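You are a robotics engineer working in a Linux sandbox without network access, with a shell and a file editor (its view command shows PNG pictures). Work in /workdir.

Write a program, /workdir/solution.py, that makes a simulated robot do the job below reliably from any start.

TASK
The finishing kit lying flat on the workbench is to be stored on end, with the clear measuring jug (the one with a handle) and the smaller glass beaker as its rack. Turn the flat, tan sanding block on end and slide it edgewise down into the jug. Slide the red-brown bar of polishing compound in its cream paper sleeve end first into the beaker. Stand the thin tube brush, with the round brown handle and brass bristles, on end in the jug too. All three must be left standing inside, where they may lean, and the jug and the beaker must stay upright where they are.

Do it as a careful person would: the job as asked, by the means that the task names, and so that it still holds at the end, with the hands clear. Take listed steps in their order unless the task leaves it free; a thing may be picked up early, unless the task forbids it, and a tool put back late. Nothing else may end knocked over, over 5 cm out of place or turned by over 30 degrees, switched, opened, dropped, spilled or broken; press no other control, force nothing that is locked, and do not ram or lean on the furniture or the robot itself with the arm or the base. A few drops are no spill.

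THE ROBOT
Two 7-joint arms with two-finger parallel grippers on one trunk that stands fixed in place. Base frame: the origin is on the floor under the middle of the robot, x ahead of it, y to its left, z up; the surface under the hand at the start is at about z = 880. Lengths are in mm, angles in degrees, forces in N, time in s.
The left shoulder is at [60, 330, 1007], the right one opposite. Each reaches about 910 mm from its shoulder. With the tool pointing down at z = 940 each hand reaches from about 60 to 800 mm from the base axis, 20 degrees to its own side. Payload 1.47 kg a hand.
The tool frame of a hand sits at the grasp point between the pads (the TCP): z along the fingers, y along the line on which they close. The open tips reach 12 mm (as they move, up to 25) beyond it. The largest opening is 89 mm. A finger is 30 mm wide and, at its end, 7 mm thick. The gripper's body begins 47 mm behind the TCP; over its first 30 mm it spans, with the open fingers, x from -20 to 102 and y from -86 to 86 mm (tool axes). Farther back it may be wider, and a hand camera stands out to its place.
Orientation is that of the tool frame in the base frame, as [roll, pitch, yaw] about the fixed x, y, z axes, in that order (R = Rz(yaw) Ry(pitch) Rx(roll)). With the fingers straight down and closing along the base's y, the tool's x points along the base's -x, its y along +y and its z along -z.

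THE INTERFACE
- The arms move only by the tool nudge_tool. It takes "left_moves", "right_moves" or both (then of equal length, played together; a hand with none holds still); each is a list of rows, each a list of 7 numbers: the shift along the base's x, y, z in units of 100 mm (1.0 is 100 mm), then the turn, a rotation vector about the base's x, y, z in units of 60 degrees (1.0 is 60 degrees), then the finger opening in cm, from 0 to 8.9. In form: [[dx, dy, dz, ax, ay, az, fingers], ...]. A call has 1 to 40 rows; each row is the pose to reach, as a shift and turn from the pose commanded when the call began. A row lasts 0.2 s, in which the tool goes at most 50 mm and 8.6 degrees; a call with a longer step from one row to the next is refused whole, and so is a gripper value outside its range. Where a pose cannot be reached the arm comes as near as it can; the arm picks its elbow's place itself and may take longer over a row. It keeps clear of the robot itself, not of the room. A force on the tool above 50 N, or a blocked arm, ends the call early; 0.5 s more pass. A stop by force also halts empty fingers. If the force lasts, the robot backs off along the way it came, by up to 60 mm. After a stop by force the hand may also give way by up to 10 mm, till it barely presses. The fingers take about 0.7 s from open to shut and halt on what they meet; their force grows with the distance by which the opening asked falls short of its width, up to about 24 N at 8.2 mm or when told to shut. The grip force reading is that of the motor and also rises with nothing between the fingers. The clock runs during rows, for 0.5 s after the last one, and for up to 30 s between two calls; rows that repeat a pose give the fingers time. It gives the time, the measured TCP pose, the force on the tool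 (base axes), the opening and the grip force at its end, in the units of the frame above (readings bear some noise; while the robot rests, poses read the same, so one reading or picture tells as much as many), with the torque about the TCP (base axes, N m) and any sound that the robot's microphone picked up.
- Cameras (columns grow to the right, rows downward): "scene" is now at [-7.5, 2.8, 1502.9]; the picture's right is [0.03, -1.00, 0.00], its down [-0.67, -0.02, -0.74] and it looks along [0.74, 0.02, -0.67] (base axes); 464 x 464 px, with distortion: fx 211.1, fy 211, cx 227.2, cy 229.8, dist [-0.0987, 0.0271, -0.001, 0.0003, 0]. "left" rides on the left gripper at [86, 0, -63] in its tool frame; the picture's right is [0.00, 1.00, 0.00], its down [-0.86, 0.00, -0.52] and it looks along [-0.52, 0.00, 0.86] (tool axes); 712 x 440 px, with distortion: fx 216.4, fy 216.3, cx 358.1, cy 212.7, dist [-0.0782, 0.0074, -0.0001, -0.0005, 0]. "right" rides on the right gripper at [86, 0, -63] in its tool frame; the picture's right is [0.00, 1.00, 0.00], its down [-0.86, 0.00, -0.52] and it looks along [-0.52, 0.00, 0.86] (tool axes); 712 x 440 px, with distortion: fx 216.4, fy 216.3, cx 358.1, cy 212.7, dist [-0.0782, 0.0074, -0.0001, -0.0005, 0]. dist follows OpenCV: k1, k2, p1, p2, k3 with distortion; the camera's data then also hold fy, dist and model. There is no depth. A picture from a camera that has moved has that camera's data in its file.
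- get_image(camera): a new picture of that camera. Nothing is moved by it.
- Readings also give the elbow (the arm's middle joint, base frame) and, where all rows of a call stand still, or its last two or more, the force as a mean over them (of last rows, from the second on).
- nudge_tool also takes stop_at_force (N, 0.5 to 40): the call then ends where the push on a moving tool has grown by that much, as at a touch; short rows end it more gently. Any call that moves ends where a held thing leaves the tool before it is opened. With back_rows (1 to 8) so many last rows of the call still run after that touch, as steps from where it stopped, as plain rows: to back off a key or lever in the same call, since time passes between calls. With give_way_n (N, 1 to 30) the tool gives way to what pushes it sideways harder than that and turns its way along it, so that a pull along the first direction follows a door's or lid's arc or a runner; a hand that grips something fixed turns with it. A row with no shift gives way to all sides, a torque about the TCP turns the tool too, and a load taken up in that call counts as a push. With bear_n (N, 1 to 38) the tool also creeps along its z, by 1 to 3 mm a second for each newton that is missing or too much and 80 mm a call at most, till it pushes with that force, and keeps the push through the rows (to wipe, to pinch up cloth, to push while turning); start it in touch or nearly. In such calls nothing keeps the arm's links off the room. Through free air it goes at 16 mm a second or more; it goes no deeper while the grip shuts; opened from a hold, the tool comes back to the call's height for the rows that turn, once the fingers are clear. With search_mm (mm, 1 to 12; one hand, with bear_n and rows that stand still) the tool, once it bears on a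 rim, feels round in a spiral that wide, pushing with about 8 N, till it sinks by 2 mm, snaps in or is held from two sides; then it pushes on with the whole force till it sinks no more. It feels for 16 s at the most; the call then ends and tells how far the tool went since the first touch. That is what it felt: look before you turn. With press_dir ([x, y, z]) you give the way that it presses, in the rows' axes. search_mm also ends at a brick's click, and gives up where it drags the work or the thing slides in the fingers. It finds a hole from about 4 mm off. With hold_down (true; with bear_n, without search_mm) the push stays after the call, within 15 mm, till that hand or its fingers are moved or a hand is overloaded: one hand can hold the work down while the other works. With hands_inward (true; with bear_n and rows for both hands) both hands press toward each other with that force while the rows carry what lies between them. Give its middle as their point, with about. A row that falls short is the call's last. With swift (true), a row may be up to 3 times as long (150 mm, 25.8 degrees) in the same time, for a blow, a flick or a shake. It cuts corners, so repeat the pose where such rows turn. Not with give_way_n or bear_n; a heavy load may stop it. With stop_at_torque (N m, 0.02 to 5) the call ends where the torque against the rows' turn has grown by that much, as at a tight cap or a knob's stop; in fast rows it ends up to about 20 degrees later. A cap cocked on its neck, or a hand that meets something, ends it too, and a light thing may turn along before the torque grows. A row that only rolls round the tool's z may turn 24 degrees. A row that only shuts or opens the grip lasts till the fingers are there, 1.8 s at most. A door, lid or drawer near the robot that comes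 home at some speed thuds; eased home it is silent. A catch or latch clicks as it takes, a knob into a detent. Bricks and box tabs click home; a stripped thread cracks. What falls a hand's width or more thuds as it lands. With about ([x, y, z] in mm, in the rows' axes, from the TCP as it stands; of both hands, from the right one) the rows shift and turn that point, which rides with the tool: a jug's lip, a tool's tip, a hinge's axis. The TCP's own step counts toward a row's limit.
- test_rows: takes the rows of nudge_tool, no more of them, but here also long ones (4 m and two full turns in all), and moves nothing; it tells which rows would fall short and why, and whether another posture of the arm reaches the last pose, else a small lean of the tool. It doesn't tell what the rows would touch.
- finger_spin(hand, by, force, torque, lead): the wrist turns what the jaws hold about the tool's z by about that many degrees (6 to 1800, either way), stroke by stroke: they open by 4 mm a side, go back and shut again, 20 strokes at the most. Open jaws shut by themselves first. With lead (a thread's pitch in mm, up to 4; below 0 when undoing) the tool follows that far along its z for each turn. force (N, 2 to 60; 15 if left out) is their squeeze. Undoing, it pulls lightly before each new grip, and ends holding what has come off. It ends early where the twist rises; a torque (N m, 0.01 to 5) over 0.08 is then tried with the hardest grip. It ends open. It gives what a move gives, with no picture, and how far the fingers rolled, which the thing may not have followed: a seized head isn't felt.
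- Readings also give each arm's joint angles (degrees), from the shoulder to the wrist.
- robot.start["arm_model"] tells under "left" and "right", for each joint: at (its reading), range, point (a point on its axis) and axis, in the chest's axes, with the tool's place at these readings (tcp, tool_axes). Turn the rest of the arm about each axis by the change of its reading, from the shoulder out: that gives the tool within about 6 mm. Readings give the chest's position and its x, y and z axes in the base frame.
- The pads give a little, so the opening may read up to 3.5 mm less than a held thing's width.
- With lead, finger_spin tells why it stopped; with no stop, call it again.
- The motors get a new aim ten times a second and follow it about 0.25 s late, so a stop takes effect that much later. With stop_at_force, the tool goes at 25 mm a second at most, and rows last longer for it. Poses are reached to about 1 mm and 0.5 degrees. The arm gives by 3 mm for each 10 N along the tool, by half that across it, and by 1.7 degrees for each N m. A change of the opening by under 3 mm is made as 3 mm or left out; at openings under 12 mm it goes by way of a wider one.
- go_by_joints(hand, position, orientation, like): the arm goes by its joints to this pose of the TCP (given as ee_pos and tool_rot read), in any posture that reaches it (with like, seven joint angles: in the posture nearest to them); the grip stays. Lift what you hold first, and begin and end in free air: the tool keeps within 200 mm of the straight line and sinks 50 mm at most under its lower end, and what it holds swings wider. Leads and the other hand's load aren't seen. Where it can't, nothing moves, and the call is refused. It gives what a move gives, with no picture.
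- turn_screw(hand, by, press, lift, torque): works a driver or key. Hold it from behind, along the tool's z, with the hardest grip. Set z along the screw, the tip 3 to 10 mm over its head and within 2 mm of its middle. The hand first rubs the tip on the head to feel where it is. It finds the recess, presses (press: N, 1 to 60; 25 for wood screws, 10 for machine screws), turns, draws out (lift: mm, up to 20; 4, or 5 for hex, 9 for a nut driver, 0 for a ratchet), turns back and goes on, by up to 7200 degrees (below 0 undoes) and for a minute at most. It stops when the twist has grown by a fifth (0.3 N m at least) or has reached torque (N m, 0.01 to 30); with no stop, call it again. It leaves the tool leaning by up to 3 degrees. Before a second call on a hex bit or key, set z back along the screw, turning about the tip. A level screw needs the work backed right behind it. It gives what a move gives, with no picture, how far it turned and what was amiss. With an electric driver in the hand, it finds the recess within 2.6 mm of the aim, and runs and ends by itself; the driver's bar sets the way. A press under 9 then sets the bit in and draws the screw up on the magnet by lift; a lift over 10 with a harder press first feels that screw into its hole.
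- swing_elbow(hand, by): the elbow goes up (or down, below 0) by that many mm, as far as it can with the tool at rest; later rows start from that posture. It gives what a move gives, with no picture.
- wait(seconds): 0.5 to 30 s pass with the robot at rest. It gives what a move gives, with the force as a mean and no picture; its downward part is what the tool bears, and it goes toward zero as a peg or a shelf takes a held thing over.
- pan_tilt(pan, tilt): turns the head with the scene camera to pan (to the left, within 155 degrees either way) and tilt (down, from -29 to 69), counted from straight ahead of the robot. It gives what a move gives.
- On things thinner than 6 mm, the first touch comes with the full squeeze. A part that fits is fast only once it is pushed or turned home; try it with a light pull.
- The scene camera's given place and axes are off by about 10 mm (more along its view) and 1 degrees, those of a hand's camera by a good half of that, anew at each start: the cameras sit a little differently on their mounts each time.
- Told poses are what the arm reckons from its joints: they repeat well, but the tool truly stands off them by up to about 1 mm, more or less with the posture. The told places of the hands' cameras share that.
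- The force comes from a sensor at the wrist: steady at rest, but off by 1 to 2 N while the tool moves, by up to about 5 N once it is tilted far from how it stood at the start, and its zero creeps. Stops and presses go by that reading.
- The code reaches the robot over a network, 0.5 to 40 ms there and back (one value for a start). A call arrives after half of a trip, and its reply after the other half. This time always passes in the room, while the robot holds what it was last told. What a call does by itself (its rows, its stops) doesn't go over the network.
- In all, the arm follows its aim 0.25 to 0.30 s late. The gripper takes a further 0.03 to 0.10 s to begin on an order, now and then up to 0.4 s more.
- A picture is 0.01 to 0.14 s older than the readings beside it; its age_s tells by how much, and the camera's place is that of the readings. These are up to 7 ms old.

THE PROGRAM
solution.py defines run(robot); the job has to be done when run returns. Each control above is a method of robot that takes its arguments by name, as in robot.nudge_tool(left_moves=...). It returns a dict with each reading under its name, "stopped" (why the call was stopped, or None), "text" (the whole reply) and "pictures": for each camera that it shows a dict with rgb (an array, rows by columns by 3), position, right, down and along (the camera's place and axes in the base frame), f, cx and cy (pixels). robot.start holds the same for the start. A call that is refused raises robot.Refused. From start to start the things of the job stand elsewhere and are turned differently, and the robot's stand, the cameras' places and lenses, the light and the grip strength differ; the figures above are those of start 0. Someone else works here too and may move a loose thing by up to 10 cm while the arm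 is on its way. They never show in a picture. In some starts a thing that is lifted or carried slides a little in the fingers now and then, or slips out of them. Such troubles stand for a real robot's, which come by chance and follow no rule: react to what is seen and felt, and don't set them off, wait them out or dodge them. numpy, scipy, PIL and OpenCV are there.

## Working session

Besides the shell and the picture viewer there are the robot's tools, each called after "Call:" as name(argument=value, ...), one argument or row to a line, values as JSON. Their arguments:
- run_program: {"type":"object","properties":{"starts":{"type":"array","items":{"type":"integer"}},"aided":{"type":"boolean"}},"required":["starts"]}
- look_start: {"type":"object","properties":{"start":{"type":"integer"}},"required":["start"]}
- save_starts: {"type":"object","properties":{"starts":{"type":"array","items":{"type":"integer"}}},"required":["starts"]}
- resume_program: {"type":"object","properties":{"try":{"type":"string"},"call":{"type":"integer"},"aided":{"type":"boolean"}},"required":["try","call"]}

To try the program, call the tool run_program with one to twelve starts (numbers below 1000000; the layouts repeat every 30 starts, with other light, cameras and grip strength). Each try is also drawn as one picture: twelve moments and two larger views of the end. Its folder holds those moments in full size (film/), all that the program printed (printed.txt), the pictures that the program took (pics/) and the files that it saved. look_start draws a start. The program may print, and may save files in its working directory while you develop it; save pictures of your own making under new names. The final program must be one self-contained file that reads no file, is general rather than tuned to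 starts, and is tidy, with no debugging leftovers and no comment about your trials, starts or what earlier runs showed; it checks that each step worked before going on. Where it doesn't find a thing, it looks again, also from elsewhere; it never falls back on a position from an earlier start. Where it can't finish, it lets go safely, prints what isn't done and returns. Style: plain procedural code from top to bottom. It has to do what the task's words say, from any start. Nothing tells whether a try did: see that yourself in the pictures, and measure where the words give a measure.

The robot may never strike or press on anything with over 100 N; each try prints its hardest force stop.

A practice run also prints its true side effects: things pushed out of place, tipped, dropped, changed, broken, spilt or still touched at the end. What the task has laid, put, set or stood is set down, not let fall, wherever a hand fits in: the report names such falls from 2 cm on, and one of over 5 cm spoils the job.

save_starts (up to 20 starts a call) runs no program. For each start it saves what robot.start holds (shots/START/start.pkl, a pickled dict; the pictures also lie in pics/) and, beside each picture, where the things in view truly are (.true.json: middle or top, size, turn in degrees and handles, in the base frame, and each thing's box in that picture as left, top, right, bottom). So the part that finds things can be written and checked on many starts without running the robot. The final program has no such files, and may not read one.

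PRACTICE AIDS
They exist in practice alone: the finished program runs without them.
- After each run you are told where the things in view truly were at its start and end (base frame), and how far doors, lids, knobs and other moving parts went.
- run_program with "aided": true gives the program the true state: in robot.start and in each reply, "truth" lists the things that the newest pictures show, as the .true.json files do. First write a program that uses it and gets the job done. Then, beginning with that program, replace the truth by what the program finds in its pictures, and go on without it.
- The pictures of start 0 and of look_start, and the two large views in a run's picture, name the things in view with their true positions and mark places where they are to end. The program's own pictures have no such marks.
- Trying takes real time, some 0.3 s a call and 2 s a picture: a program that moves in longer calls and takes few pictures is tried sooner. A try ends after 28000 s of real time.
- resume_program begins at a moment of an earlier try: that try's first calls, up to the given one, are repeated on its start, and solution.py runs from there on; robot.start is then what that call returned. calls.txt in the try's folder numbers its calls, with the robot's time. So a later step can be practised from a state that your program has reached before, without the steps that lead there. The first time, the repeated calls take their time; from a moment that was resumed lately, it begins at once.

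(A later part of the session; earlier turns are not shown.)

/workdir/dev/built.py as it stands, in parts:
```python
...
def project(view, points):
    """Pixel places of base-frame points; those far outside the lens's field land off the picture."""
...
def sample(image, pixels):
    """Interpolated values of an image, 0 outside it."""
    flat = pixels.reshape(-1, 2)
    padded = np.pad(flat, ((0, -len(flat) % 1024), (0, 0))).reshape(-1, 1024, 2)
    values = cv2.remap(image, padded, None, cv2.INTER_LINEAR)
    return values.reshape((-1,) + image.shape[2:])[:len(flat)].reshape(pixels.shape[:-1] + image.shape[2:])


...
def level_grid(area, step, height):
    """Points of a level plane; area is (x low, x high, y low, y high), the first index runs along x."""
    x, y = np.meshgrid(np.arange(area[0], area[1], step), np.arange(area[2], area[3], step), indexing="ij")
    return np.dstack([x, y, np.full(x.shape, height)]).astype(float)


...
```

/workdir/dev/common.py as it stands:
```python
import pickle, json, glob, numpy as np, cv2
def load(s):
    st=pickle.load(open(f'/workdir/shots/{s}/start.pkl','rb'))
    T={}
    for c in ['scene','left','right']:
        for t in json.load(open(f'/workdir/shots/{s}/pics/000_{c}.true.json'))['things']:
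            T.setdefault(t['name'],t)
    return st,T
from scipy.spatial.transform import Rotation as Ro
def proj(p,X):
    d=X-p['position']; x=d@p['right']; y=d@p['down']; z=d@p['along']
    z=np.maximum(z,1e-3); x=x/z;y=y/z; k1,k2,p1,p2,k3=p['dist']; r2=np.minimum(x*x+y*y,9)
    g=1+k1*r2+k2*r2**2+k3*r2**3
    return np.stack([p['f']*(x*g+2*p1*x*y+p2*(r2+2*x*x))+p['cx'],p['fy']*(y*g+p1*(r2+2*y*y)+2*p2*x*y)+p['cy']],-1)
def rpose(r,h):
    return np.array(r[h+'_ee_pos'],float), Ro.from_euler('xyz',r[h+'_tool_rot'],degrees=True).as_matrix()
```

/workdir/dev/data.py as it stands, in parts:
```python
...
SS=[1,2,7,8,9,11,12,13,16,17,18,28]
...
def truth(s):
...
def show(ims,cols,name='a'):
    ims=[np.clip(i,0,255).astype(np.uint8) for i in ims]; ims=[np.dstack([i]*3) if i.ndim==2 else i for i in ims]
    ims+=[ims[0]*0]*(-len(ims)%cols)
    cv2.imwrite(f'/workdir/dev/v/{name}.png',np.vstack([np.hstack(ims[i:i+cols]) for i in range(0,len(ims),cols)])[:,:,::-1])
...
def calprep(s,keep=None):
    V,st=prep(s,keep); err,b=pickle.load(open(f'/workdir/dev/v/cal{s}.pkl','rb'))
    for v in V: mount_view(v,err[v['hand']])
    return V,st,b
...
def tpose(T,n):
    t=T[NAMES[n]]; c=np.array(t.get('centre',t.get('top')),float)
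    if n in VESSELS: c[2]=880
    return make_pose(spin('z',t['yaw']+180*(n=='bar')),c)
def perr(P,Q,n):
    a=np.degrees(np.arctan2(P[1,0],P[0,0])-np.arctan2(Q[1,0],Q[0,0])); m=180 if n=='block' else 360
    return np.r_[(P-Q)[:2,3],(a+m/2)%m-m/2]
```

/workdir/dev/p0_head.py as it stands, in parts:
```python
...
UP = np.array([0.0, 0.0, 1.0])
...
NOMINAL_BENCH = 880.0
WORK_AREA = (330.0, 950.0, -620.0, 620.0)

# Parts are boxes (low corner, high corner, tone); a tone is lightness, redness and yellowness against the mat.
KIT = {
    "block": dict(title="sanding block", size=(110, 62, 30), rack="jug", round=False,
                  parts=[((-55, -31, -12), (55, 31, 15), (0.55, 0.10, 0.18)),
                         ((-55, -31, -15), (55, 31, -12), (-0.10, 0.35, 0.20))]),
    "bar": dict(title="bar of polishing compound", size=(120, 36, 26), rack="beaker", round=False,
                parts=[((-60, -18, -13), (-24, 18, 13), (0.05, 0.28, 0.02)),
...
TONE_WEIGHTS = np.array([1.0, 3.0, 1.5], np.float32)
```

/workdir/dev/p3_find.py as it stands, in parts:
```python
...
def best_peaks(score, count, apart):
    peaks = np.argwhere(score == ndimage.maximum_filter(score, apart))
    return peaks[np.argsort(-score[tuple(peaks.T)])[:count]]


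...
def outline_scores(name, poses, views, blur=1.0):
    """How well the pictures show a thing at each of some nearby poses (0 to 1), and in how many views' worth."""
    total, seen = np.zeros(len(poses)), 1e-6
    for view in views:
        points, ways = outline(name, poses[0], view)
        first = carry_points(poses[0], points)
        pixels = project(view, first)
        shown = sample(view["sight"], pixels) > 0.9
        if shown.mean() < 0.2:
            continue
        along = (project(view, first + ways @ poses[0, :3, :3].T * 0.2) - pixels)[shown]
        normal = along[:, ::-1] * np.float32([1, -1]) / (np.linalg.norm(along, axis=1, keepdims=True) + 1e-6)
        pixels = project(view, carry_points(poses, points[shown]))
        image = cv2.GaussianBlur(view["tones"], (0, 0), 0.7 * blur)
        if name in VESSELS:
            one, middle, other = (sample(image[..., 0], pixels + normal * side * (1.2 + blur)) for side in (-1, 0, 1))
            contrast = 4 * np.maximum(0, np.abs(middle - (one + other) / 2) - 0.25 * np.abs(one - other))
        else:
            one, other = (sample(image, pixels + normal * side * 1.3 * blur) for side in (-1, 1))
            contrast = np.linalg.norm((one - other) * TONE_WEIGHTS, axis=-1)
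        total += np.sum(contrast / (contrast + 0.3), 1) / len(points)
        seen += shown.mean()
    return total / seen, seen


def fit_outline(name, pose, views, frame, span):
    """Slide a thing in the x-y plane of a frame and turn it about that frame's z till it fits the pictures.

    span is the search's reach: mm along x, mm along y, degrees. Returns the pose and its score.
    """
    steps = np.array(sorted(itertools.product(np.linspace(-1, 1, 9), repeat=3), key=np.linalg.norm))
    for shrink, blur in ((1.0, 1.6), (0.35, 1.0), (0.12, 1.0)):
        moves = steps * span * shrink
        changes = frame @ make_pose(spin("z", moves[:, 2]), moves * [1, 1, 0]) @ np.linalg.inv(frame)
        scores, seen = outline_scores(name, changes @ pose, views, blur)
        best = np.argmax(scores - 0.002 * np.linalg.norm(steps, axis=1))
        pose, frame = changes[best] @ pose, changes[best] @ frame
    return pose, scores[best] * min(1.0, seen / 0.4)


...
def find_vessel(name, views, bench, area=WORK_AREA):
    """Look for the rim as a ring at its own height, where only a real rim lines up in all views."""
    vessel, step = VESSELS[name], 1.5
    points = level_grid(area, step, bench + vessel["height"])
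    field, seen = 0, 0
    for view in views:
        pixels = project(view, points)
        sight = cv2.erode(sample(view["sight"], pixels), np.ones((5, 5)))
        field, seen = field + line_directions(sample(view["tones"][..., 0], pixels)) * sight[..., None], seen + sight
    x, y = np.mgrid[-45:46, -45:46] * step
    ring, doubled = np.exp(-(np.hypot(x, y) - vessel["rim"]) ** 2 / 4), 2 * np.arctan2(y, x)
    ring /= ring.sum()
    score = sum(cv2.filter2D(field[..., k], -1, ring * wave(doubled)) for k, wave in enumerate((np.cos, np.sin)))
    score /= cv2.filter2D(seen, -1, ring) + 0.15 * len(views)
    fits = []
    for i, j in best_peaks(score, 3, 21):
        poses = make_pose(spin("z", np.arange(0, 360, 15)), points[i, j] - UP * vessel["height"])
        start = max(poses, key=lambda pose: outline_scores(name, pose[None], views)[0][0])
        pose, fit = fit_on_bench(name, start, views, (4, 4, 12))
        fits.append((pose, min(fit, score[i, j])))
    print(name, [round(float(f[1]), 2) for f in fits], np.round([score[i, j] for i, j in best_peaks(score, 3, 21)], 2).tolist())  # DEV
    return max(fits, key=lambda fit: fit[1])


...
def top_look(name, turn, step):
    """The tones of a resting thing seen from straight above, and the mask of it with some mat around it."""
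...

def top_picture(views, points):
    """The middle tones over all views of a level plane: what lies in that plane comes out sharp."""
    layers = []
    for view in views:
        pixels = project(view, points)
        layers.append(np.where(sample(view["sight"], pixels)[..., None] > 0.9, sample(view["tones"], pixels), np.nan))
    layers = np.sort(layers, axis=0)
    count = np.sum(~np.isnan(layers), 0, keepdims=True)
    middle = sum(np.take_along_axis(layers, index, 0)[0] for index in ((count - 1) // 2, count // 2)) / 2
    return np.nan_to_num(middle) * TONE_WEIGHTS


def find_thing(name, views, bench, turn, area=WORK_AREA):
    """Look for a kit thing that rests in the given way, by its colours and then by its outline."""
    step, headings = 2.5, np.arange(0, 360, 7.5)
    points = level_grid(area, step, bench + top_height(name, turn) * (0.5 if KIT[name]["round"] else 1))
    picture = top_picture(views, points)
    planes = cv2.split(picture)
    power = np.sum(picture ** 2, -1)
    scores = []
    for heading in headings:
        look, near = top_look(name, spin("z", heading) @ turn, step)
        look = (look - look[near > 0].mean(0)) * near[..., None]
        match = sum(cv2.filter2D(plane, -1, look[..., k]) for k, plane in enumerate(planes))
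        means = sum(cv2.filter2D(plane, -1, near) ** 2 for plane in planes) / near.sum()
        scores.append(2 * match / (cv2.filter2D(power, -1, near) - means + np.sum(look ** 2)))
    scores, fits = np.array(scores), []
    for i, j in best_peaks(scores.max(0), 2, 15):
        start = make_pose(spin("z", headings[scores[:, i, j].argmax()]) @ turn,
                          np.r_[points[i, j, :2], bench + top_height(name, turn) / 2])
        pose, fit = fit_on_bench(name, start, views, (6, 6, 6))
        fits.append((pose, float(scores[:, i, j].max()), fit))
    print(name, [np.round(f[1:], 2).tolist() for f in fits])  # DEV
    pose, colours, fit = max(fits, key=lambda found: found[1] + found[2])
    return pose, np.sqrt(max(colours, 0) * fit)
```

```bash
cd /workdir/dev; python3 - <<'E'
s=open('p3_find.py').read()
a=s.index('def top_picture'); b=s.index('def find_thing')
s=s[:a]+'''def top_picture(views, points):
    """A level plane's tones from all views: the more mat-like views win, so the things' sides drop out."""
    layers = []
    for view in views:
        pixels = project(view, points)
        tones = np.clip(sample(view["tones"], pixels), (-0.6, -0.03, -0.05), (0.6, 0.28, 0.35)) * TONE_WEIGHTS
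        layers.append(np.where(sample(view["sight"], pixels)[..., None] > 0.9, tones, np.nan))
    strength = np.linalg.norm(layers, axis=-1, keepdims=True)
    rank = np.sum(~np.isnan(strength), 0, keepdims=True) // 4
    chosen = np.take_along_axis(np.argsort(strength, 0), rank, 0)
    return np.nan_to_num(np.take_along_axis(np.float32(layers), chosen, 0)[0])


'''+s[b:]
s=s.replace("best_peaks(scores.max(0), 2, 15)","best_peaks(scores.max(0), 3, 15)")
s=s.replace(', np.round([score[i, j] for i, j in best_peaks(score, 3, 21)], 2).tolist())',')')
open('p3_find.py','w').write(s)
E
python3 - <<'E' | paste - - - - | sed 's/\t/ /g'
from data import *
for s in SS:
    V,st,b=calprep(s); T=truth(s); t=time.time(); out=[]
    for n in KIT:
        P,sc=find_thing(n,V,b,np.eye(3))
        out.append(np.abs(perr(P,tpose(T,n),n)).max().round(1))
    print(s,round(time.time()-t),*out)
    if s==9: o=[top_picture(V,level_grid(WORK_AREA,2,910))[::-1,::-1]*250+60]
    if s==12: o+=[top_picture(V,level_grid(WORK_AREA,2,910))[::-1,::-1]*250+60]
show(o,2)
E
```

```text
block [[0.77, 0.65], [0.5, 0.2], [0.48, 0.25]] bar [[0.75, 0.66], [0.58, 0.36], [0.56, 0.29]] brush [[0.82, 0.66], [0.58, 0.42], [0.52, 0.49]] 1 6 0.7 1.0 0.7
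block [[0.64, 0.63], [0.44, 0.19], [0.43, 0.28]] bar [[0.78, 0.68], [0.59, 0.34], [0.59, 0.35]] brush [[0.84, 0.65], [0.54, 0.4], [0.49, 0.34]] 2 6 1.0 0.5 0.5
block [[0.82, 0.67], [0.46, 0.15], [0.41, 0.48]] bar [[0.73, 0.65], [0.55, 0.36], [0.54, 0.42]] brush [[0.76, 0.64], [0.55, 0.41], [0.42, 0.34]] 7 6 0.5 1.0 1.0
block [[0.75, 0.66], [0.45, 0.43], [0.45, 0.31]] bar [[0.74, 0.72], [0.56, 0.41], [0.52, 0.33]] brush [[0.69, 0.69], [0.52, 0.34], [0.37, 0.49]] 8 6 1.0 0.5 0.6
block [[0.56, 0.58], [0.42, 0.42], [0.39, 0.16]] bar [[0.77, 0.62], [0.55, 0.29], [0.53, 0.19]] brush [[0.65, 0.57], [0.5, 0.43], [0.41, 0.45]] 9 6 1.5 1.0 1.0
block [[0.78, 0.66], [0.45, 0.31], [0.42, 0.39]] bar [[0.76, 0.74], [0.56, 0.29], [0.54, 0.36]] brush [[0.64, 0.67], [0.57, 0.42], [0.52, 0.36]] 11 6 1.0 1.4 1.9
block [[0.49, 0.2], [0.41, 0.24], [0.39, 0.63]] bar [[0.63, 0.66], [0.51, 0.2], [0.5, 0.31]] brush [[0.74, 0.62], [0.42, 0.47], [0.38, 0.43]] 12 6 1.5 1.2 1.5
block [[0.86, 0.64], [0.5, 0.21], [0.45, 0.23]] bar [[0.8, 0.67], [0.59, 0.37], [0.55, 0.29]] brush [[0.71, 0.65], [0.4, 0.43], [0.35, 0.53]] 13 6 0.5 0.5 1.2
block [[0.7, 0.65], [0.51, 0.24], [0.4, 0.2]] bar [[0.71, 0.66], [0.55, 0.31], [0.53, 0.37]] brush [[0.6, 0.67], [0.56, 0.39], [0.46, 0.42]] 16 6 0.5 0.5 0.5
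block [[0.61, 0.64], [0.5, 0.22], [0.5, 0.2]] bar [[0.82, 0.7], [0.57, 0.38], [0.53, 0.39]] brush [[0.55, 0.67], [0.53, 0.4], [0.45, 0.43]] 17 6 0.5 0.5 1.0
block [[0.65, 0.65], [0.57, 0.22], [0.42, 0.24]] bar [[0.75, 0.71], [0.56, 0.32], [0.54, 0.39]] brush [[0.79, 0.65], [0.5, 0.43], [0.5, 0.36]] 18 6 0.5 1.0 1.0
block [[0.62, 0.6], [0.47, 0.23], [0.46, 0.23]] bar [[0.79, 0.67], [0.57, 0.29], [0.57, 0.43]] brush [[0.64, 0.63], [0.45, 0.41], [0.44, 0.42]] 28 6 2.0 0.5 1.0
```

View /workdir/dev/v/a.png

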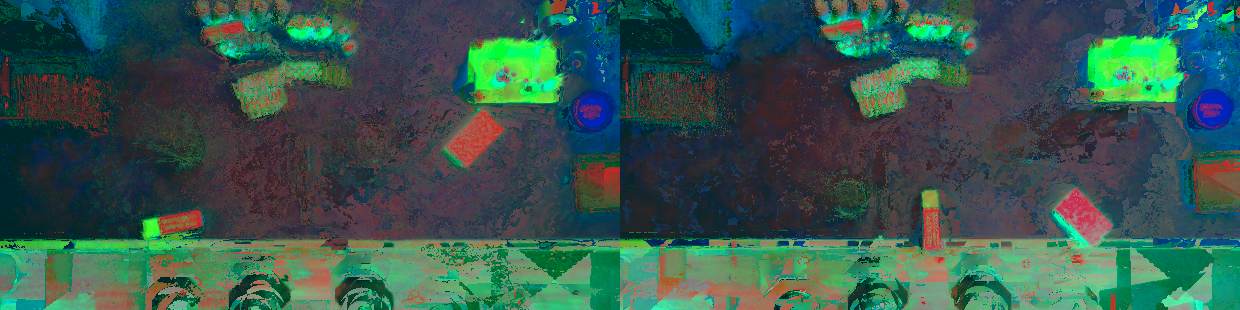

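```bash
cd /workdir/dev; python3 - <<'E'
s=open('p3_find.py').read()
s=s.replace('''        normal = along[:, ::-1] * np.float32([1, -1]) / (np.linalg.norm(along, axis=1, keepdims=True) + 1e-6)
''','''        along /= np.linalg.norm(along, axis=1, keepdims=True) + 1e-6
        normal = along[:, ::-1] * np.float32([1, -1])
''')
s=s.replace('''            one, other = (sample(image, pixels + normal * side * 1.3 * blur) for side in (-1, 1))
            contrast = np.linalg.norm((one - other) * TONE_WEIGHTS, axis=-1)
''','''            changes = [sample(image, pixels + way * 1.3 * blur) - sample(image, pixels - way * 1.3 * blur)
                       for way in (normal, along)]
            crosswise, lengthwise = np.sqrt(np.square(changes) @ TONE_WEIGHTS ** 2)
            contrast = np.maximum(0, crosswise - 1.5 * lengthwise)
''')
s=s.replace("np.linspace(-1, 1, 9), repeat=3","np.linspace(-1, 1, 7), repeat=3").replace("((1.0, 1.6), (0.35, 1.0), (0.12, 1.0))","((1.0, 1.8), (0.4, 1.0), (0.15, 1.0))")
s=s.replace('''    picture = top_picture(views, points)
''','''    look, near = top_look(name, turn, step)
    telling = look[near > 0].std(0) / look[near > 0].std(0).max()
    picture = top_picture(views, points) * telling
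''').replace("look = (look - look[near > 0].mean(0)) * near[..., None]","look = (look - look[near > 0].mean(0)) * near[..., None] * telling")
s+='''

def map_bench(views, bench):
    """The bench's front edge, and how high things may stand over each cell of it.

    A place is clear from the lowest height on at which bare mat is seen through it.
    """
    ground = level_grid(MAP_AREA, MAP_STEP, bench)
    heights, closed = np.zeros(ground.shape[:2]), np.ones(ground.shape[:2], bool)
    bare = [cv2.morphologyEx(view["bare"], cv2.MORPH_OPEN, np.ones((3, 3))) for view in views]
    front = None
    for height in np.arange(0, MAP_TOP, MAP_STEP):
        votes = seen = 0
        for view, mask in zip(views, bare):
            pixels = project(view, ground + UP * height)
            votes, seen = votes + sample(mask, pixels), seen + sample(view["sight"], pixels)
        closed &= votes < np.clip(0.3 * seen, 0.9, 2.5)
        heights[closed] = height + MAP_STEP
        if front is None:
            front = ground[np.argmax(np.mean(~closed, 1) > 0.4), 0, 0]
    heights[ground[..., 0] < front + 2 * MAP_STEP] = 0
    return front, heights
'''
open('p3_find.py','w').write(s)
s=open('p0_head.py').read()
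s=s.replace("(0.55, 0.10, 0.18)","(0.55, 0.06, 0.15)").replace("WORK_AREA = (330.0, 950.0, -620.0, 620.0)\n","WORK_AREA = (330.0, 950.0, -620.0, 620.0)\nMAP_AREA, MAP_STEP, MAP_TOP = (250.0, 1000.0, -720.0, 720.0), 6.0, 270.0\n")
open('p0_head.py','w').write(s)
E
python3 - <<'E' | paste - - - - | sed 's/\t/ /g'
from data import *
o=[]
for s in SS:
    V,st,b=calprep(s); T=truth(s); t=time.time(); out=[]
    for n in KIT:
        P,sc=find_thing(n,V,b,np.eye(3))
        out.append(np.abs(perr(P,tpose(T,n),n)).max().round(1))
    t1=time.time(); f,H=map_bench(V,b)
    print(s,round(t1-t),round(time.time()-t1),f,*out)
    im=cv2.applyColorMap((np.sqrt(H/270)*255).astype(np.uint8),cv2.COLORMAP_JET)[::-1,::-1,::-1]
    o.append(cv2.resize(im,None,fx=2,fy=2,interpolation=cv2.INTER_NEAREST))
show(o,3)
E
```

```text
block [[0.87, 0.55], [0.52, 0.1], [0.52, 0.13]] bar [[0.78, 0.56], [0.7, 0.25], [0.69, 0.17]] brush [[0.87, 0.49], [0.69, 0.29], [0.51, 0.32]] 1 6 1 520.0 0.8 0.7 2.0
block [[0.84, 0.53], [0.52, 0.16], [0.52, 0.16]] bar [[0.82, 0.59], [0.7, 0.19], [0.7, 0.25]] brush [[0.9, 0.48], [0.65, 0.29], [0.43, 0.17]] 2 6 1 472.0 1.3 0.6 1.0
block [[0.84, 0.59], [0.54, 0.12], [0.53, 0.19]] bar [[0.78, 0.52], [0.67, 0.22], [0.65, 0.23]] brush [[0.83, 0.46], [0.68, 0.27], [0.42, 0.22]] 7 6 1 526.0 0.3 1.7 1.9
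block [[0.85, 0.57], [0.54, 0.16], [0.51, 0.3]] bar [[0.8, 0.62], [0.68, 0.27], [0.64, 0.2]] brush [[0.75, 0.51], [0.52, 0.18], [0.51, 0.31]] 8 6 1 472.0 1.0 0.5 0.4
block [[0.86, 0.49], [0.57, 0.19], [0.56, 0.13]] bar [[0.8, 0.51], [0.64, 0.17], [0.6, 0.2]] brush [[0.69, 0.42], [0.5, 0.25], [0.46, 0.3]] 9 6 1 472.0 1.7 1.6 1.0
block [[0.84, 0.59], [0.59, 0.2], [0.5, 0.12]] bar [[0.78, 0.66], [0.65, 0.18], [0.63, 0.24]] brush [[0.68, 0.5], [0.67, 0.3], [0.5, 0.2]] 11 6 1 424.0 1.3 1.3 1.0
block [[0.8, 0.52], [0.51, 0.18], [0.51, 0.12]] bar [[0.64, 0.58], [0.6, 0.11], [0.6, 0.09]] brush [[0.78, 0.44], [0.5, 0.26], [0.43, 0.24]] 12 6 1 478.0 2.0 1.9 0.9
block [[0.86, 0.54], [0.57, 0.16], [0.54, 0.14]] bar [[0.84, 0.57], [0.71, 0.22], [0.68, 0.14]] brush [[0.78, 0.47], [0.55, 0.31], [0.42, 0.22]] 13 6 1 472.0 0.7 0.5 2.3
block [[0.85, 0.56], [0.54, 0.13], [0.47, 0.2]] bar [[0.75, 0.56], [0.68, 0.21], [0.66, 0.27]] brush [[0.65, 0.28], [0.62, 0.48], [0.47, 0.29]] 16 6 1 526.0 0.5 0.4 0.2
block [[0.86, 0.54], [0.66, 0.21], [0.54, 0.1]] bar [[0.84, 0.61], [0.69, 0.26], [0.64, 0.27]] brush [[0.63, 0.28], [0.59, 0.48], [0.46, 0.29]] 17 6 1 526.0 0.2 1.3 1.0
block [[0.83, 0.53], [0.6, 0.11], [0.55, 0.06]] bar [[0.79, 0.62], [0.65, 0.22], [0.64, 0.22]] brush [[0.86, 0.46], [0.64, 0.27], [0.46, 0.17]] 18 6 1 472.0 0.8 0.8 1.5
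block [[0.84, 0.5], [0.54, 0.12], [0.5, 0.28]] bar [[0.82, 0.59], [0.68, 0.17], [0.68, 0.3]] brush [[0.68, 0.47], [0.53, 0.25], [0.47, 0.23]] 28 6 1 424.0 1.8 0.5 1.8
```

View /workdir/dev/v/a.png

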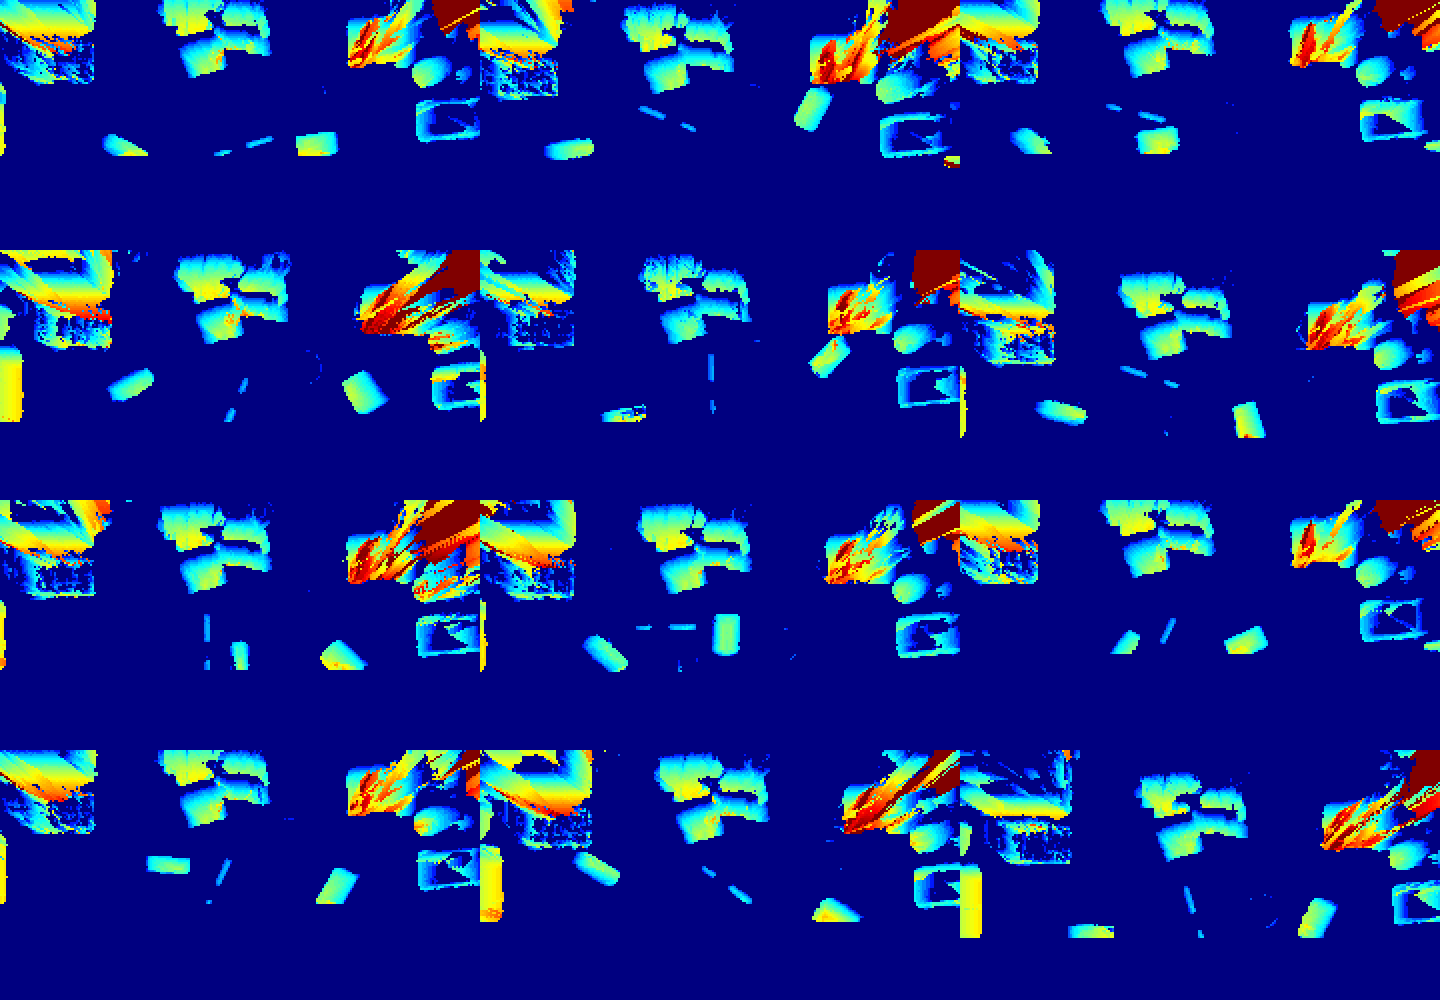

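```bash
cd /workdir/dev && cat p0_head.py p1_geom.py
```

```text
"""Store the finishing kit on end: block and brush in the jug, polishing bar in the beaker.

Lengths are in mm and angles in degrees. A pose is a 4 x 4 matrix in the base frame; most
functions take whole stacks of them. A kit thing's x axis runs along it to the end that goes
down, its y axis across its width and its z axis through its thickness.
"""
import itertools

import cv2
import numpy as np
from scipy import ndimage
from scipy.optimize import least_squares
from scipy.spatial.transform import Rotation

HANDS = ("left", "right")
UP = np.array([0.0, 0.0, 1.0])
WIDE_OPEN = 89.0
ELBOW_NEARLY_STRAIGHT = 33.0
NOMINAL_BENCH = 880.0
WORK_AREA = (330.0, 950.0, -620.0, 620.0)
MAP_AREA, MAP_STEP, MAP_TOP = (250.0, 1000.0, -720.0, 720.0), 6.0, 270.0

# Parts are boxes (low corner, high corner, tone); a tone is lightness, redness and yellowness against the mat.
KIT = {
    "block": dict(title="sanding block", size=(110, 62, 30), rack="jug", round=False,
                  parts=[((-55, -31, -12), (55, 31, 15), (0.55, 0.06, 0.15)),
                         ((-55, -31, -15), (55, 31, -12), (-0.10, 0.35, 0.20))]),
    "bar": dict(title="bar of polishing compound", size=(120, 36, 26), rack="beaker", round=False,
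                parts=[((-60, -18, -13), (-24, 18, 13), (0.05, 0.28, 0.02)),
                       ((-24, -18, -13), (60, 18, 13), (0.48, 0.05, 0.07))]),
    "brush": dict(title="tube brush", size=(177, 14, 14), rack="jug", round=True,
                  parts=[((-88.5, -7, -7), (-13, 7, 7), (0.05, 0.25, 0.17)),
                         ((44, -5, -5), (88.5, 5, 5), (-0.50, 0.25, 0.35))]),
}
# A vessel's x axis points away from its spout, which on the jug is toward the handle.
VESSELS = {
    "jug": dict(height=145.0, rim=58.5, base=49.0, floor=4.0, spout=12.5, handle=((55, -13, 20), (102, 13, 132))),
    "beaker": dict(height=95.0, rim=34.3, base=33.5, floor=4.0, spout=4.0, handle=None),
}
TONE_WEIGHTS = np.array([1.0, 3.0, 1.5], np.float32)


# ---------------------------------------------------------------- poses and arms

def make_pose(turn=np.eye(3), place=(0, 0, 0)):
    turn, place = np.asarray(turn, float), np.asarray(place, float)
    pose = np.zeros(np.broadcast_shapes(turn.shape[:-2], place.shape[:-1]) + (4, 4))
    pose[..., :3, :3], pose[..., :3, 3], pose[..., 3, 3] = turn, place, 1
    return pose


def spin(axis, degrees):
    """Rotation matrices about one axis ('x', 'y', 'z') or about given unit vectors."""
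    axis = np.eye(3)["xyz".index(axis)] if isinstance(axis, str) else axis
    vectors = axis * np.radians(degrees)[..., None]
    return Rotation.from_rotvec(vectors.reshape(-1, 3)).as_matrix().reshape(vectors.shape[:-1] + (3, 3))


def shifted(pose, shift):
    return make_pose(pose[..., :3, :3], pose[..., :3, 3] + shift)


def carry_points(pose, points):
    return points @ np.swapaxes(pose[..., :3, :3], -1, -2) + pose[..., None, :3, 3]


def turn_between(start, end):
    turn = end[..., :3, :3] @ np.swapaxes(start[..., :3, :3], -1, -2)
    return Rotation.from_matrix(turn).as_rotvec(degrees=True)


def tool_pose(place, heading, lean):
    """Fingers down, the camera toward the heading, the tips swung that way by the lean."""
    return make_pose(spin("z", heading) @ spin("y", -np.asarray(lean)) @ spin("x", 180), place)


def read_arm(start, hand):
    model = start["arm_model"][hand]
    arm = {key: np.array(model[key], float) for key in ("at", "range", "point", "axis")}
    arm["chest"] = make_pose(np.transpose(start["chest axes"]), start["chest position"])
    arm["tool"] = make_pose(np.transpose(model["tool_axes"]), model["tcp"])
    arm["shoulder"] = carry_points(arm["chest"], arm["point"])[0]
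    return arm


def arm_chain(arm, joints):
    """Tool poses, joint places and joint axes for a stack of postures."""
    frame, places, axes = np.tile(arm["chest"], (len(joints), 1, 1)), [], []
    for j, (point, axis) in enumerate(zip(arm["point"], arm["axis"])):
        places.append(frame[:, :3, :3] @ point + frame[:, :3, 3])
        axes.append(frame[:, :3, :3] @ axis)
        turn = spin(axis, joints[:, j] - arm["at"][j])
        frame = frame @ make_pose(turn, point - turn @ point)
    return frame @ arm["tool"], np.stack(places, 1), np.stack(axes, 1)


def solve_joints(arm, targets, seeds=None):
    """Postures for a stack of tool poses, and the room each has to its limits (below 0: none).

    From seeds the joints move as little as they can, as the robot's own do on a straight way;
    without seeds the elbow is drawn upward.
    """
    if seeds is None:
        reach = targets[:, :3, 3] - arm["shoulder"]
        bearing = np.degrees(np.arctan2(reach[:, 1], reach[:, 0]))
        joints = np.tile([0.0, -10, 0, 100, 0, 80, 0], (len(targets), 1))
        joints[:, 0] = bearing * np.sign(arm["axis"][0, 2])
        tools, _, axes = arm_chain(arm, joints)
        rest = Rotation.from_rotvec(turn_between(tools, targets), degrees=True).as_quat(canonical=True)
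        joints[:, 6] = 2 * np.degrees(np.arctan2(np.sum(rest[:, :3] * axes[:, 6], 1), rest[:, 3]))
    else:
        joints = np.array(np.broadcast_to(seeds, (len(targets), 7)), float)
    lever = 250.0
    for pull in [0.5] * 14 * (seeds is None) + [0.0] * 7:
        tools, places, axes = arm_chain(arm, joints)
        miss = np.hstack([(targets[:, :3, 3] - tools[:, :3, 3]) / lever, np.radians(turn_between(tools, targets))])
        jac = np.concatenate([np.cross(axes, tools[:, None, :3, 3] - places) / lever, axes], 2).transpose(0, 2, 1)
        wish = -pull * np.radians(joints) * [0, 0, 1, 0, 0.5, 0, 0]
        left = miss[..., None] - jac @ wish[..., None]
        damped = jac @ jac.transpose(0, 2, 1) + 1e-3 * np.eye(6)
        step = np.degrees(wish + (jac.transpose(0, 2, 1) @ np.linalg.solve(damped, left))[..., 0])
        joints += step / np.maximum(1, np.abs(step).max(1, keepdims=True) / 20)
    room = np.minimum(joints - arm["range"][:, 0], arm["range"][:, 1] - joints).min(1)
    room = np.minimum(room, joints[:, 3] - ELBOW_NEARLY_STRAIGHT)
    return joints, np.where(np.linalg.norm(miss, axis=1) < 0.004, room, -99.0)


def tip_reach(opening):
    """How far the fingertips stand beyond the grasp point; they swing on 55 mm links."""
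    return np.sqrt(55.0 ** 2 - (opening / 2 - 9) ** 2) - 30
```

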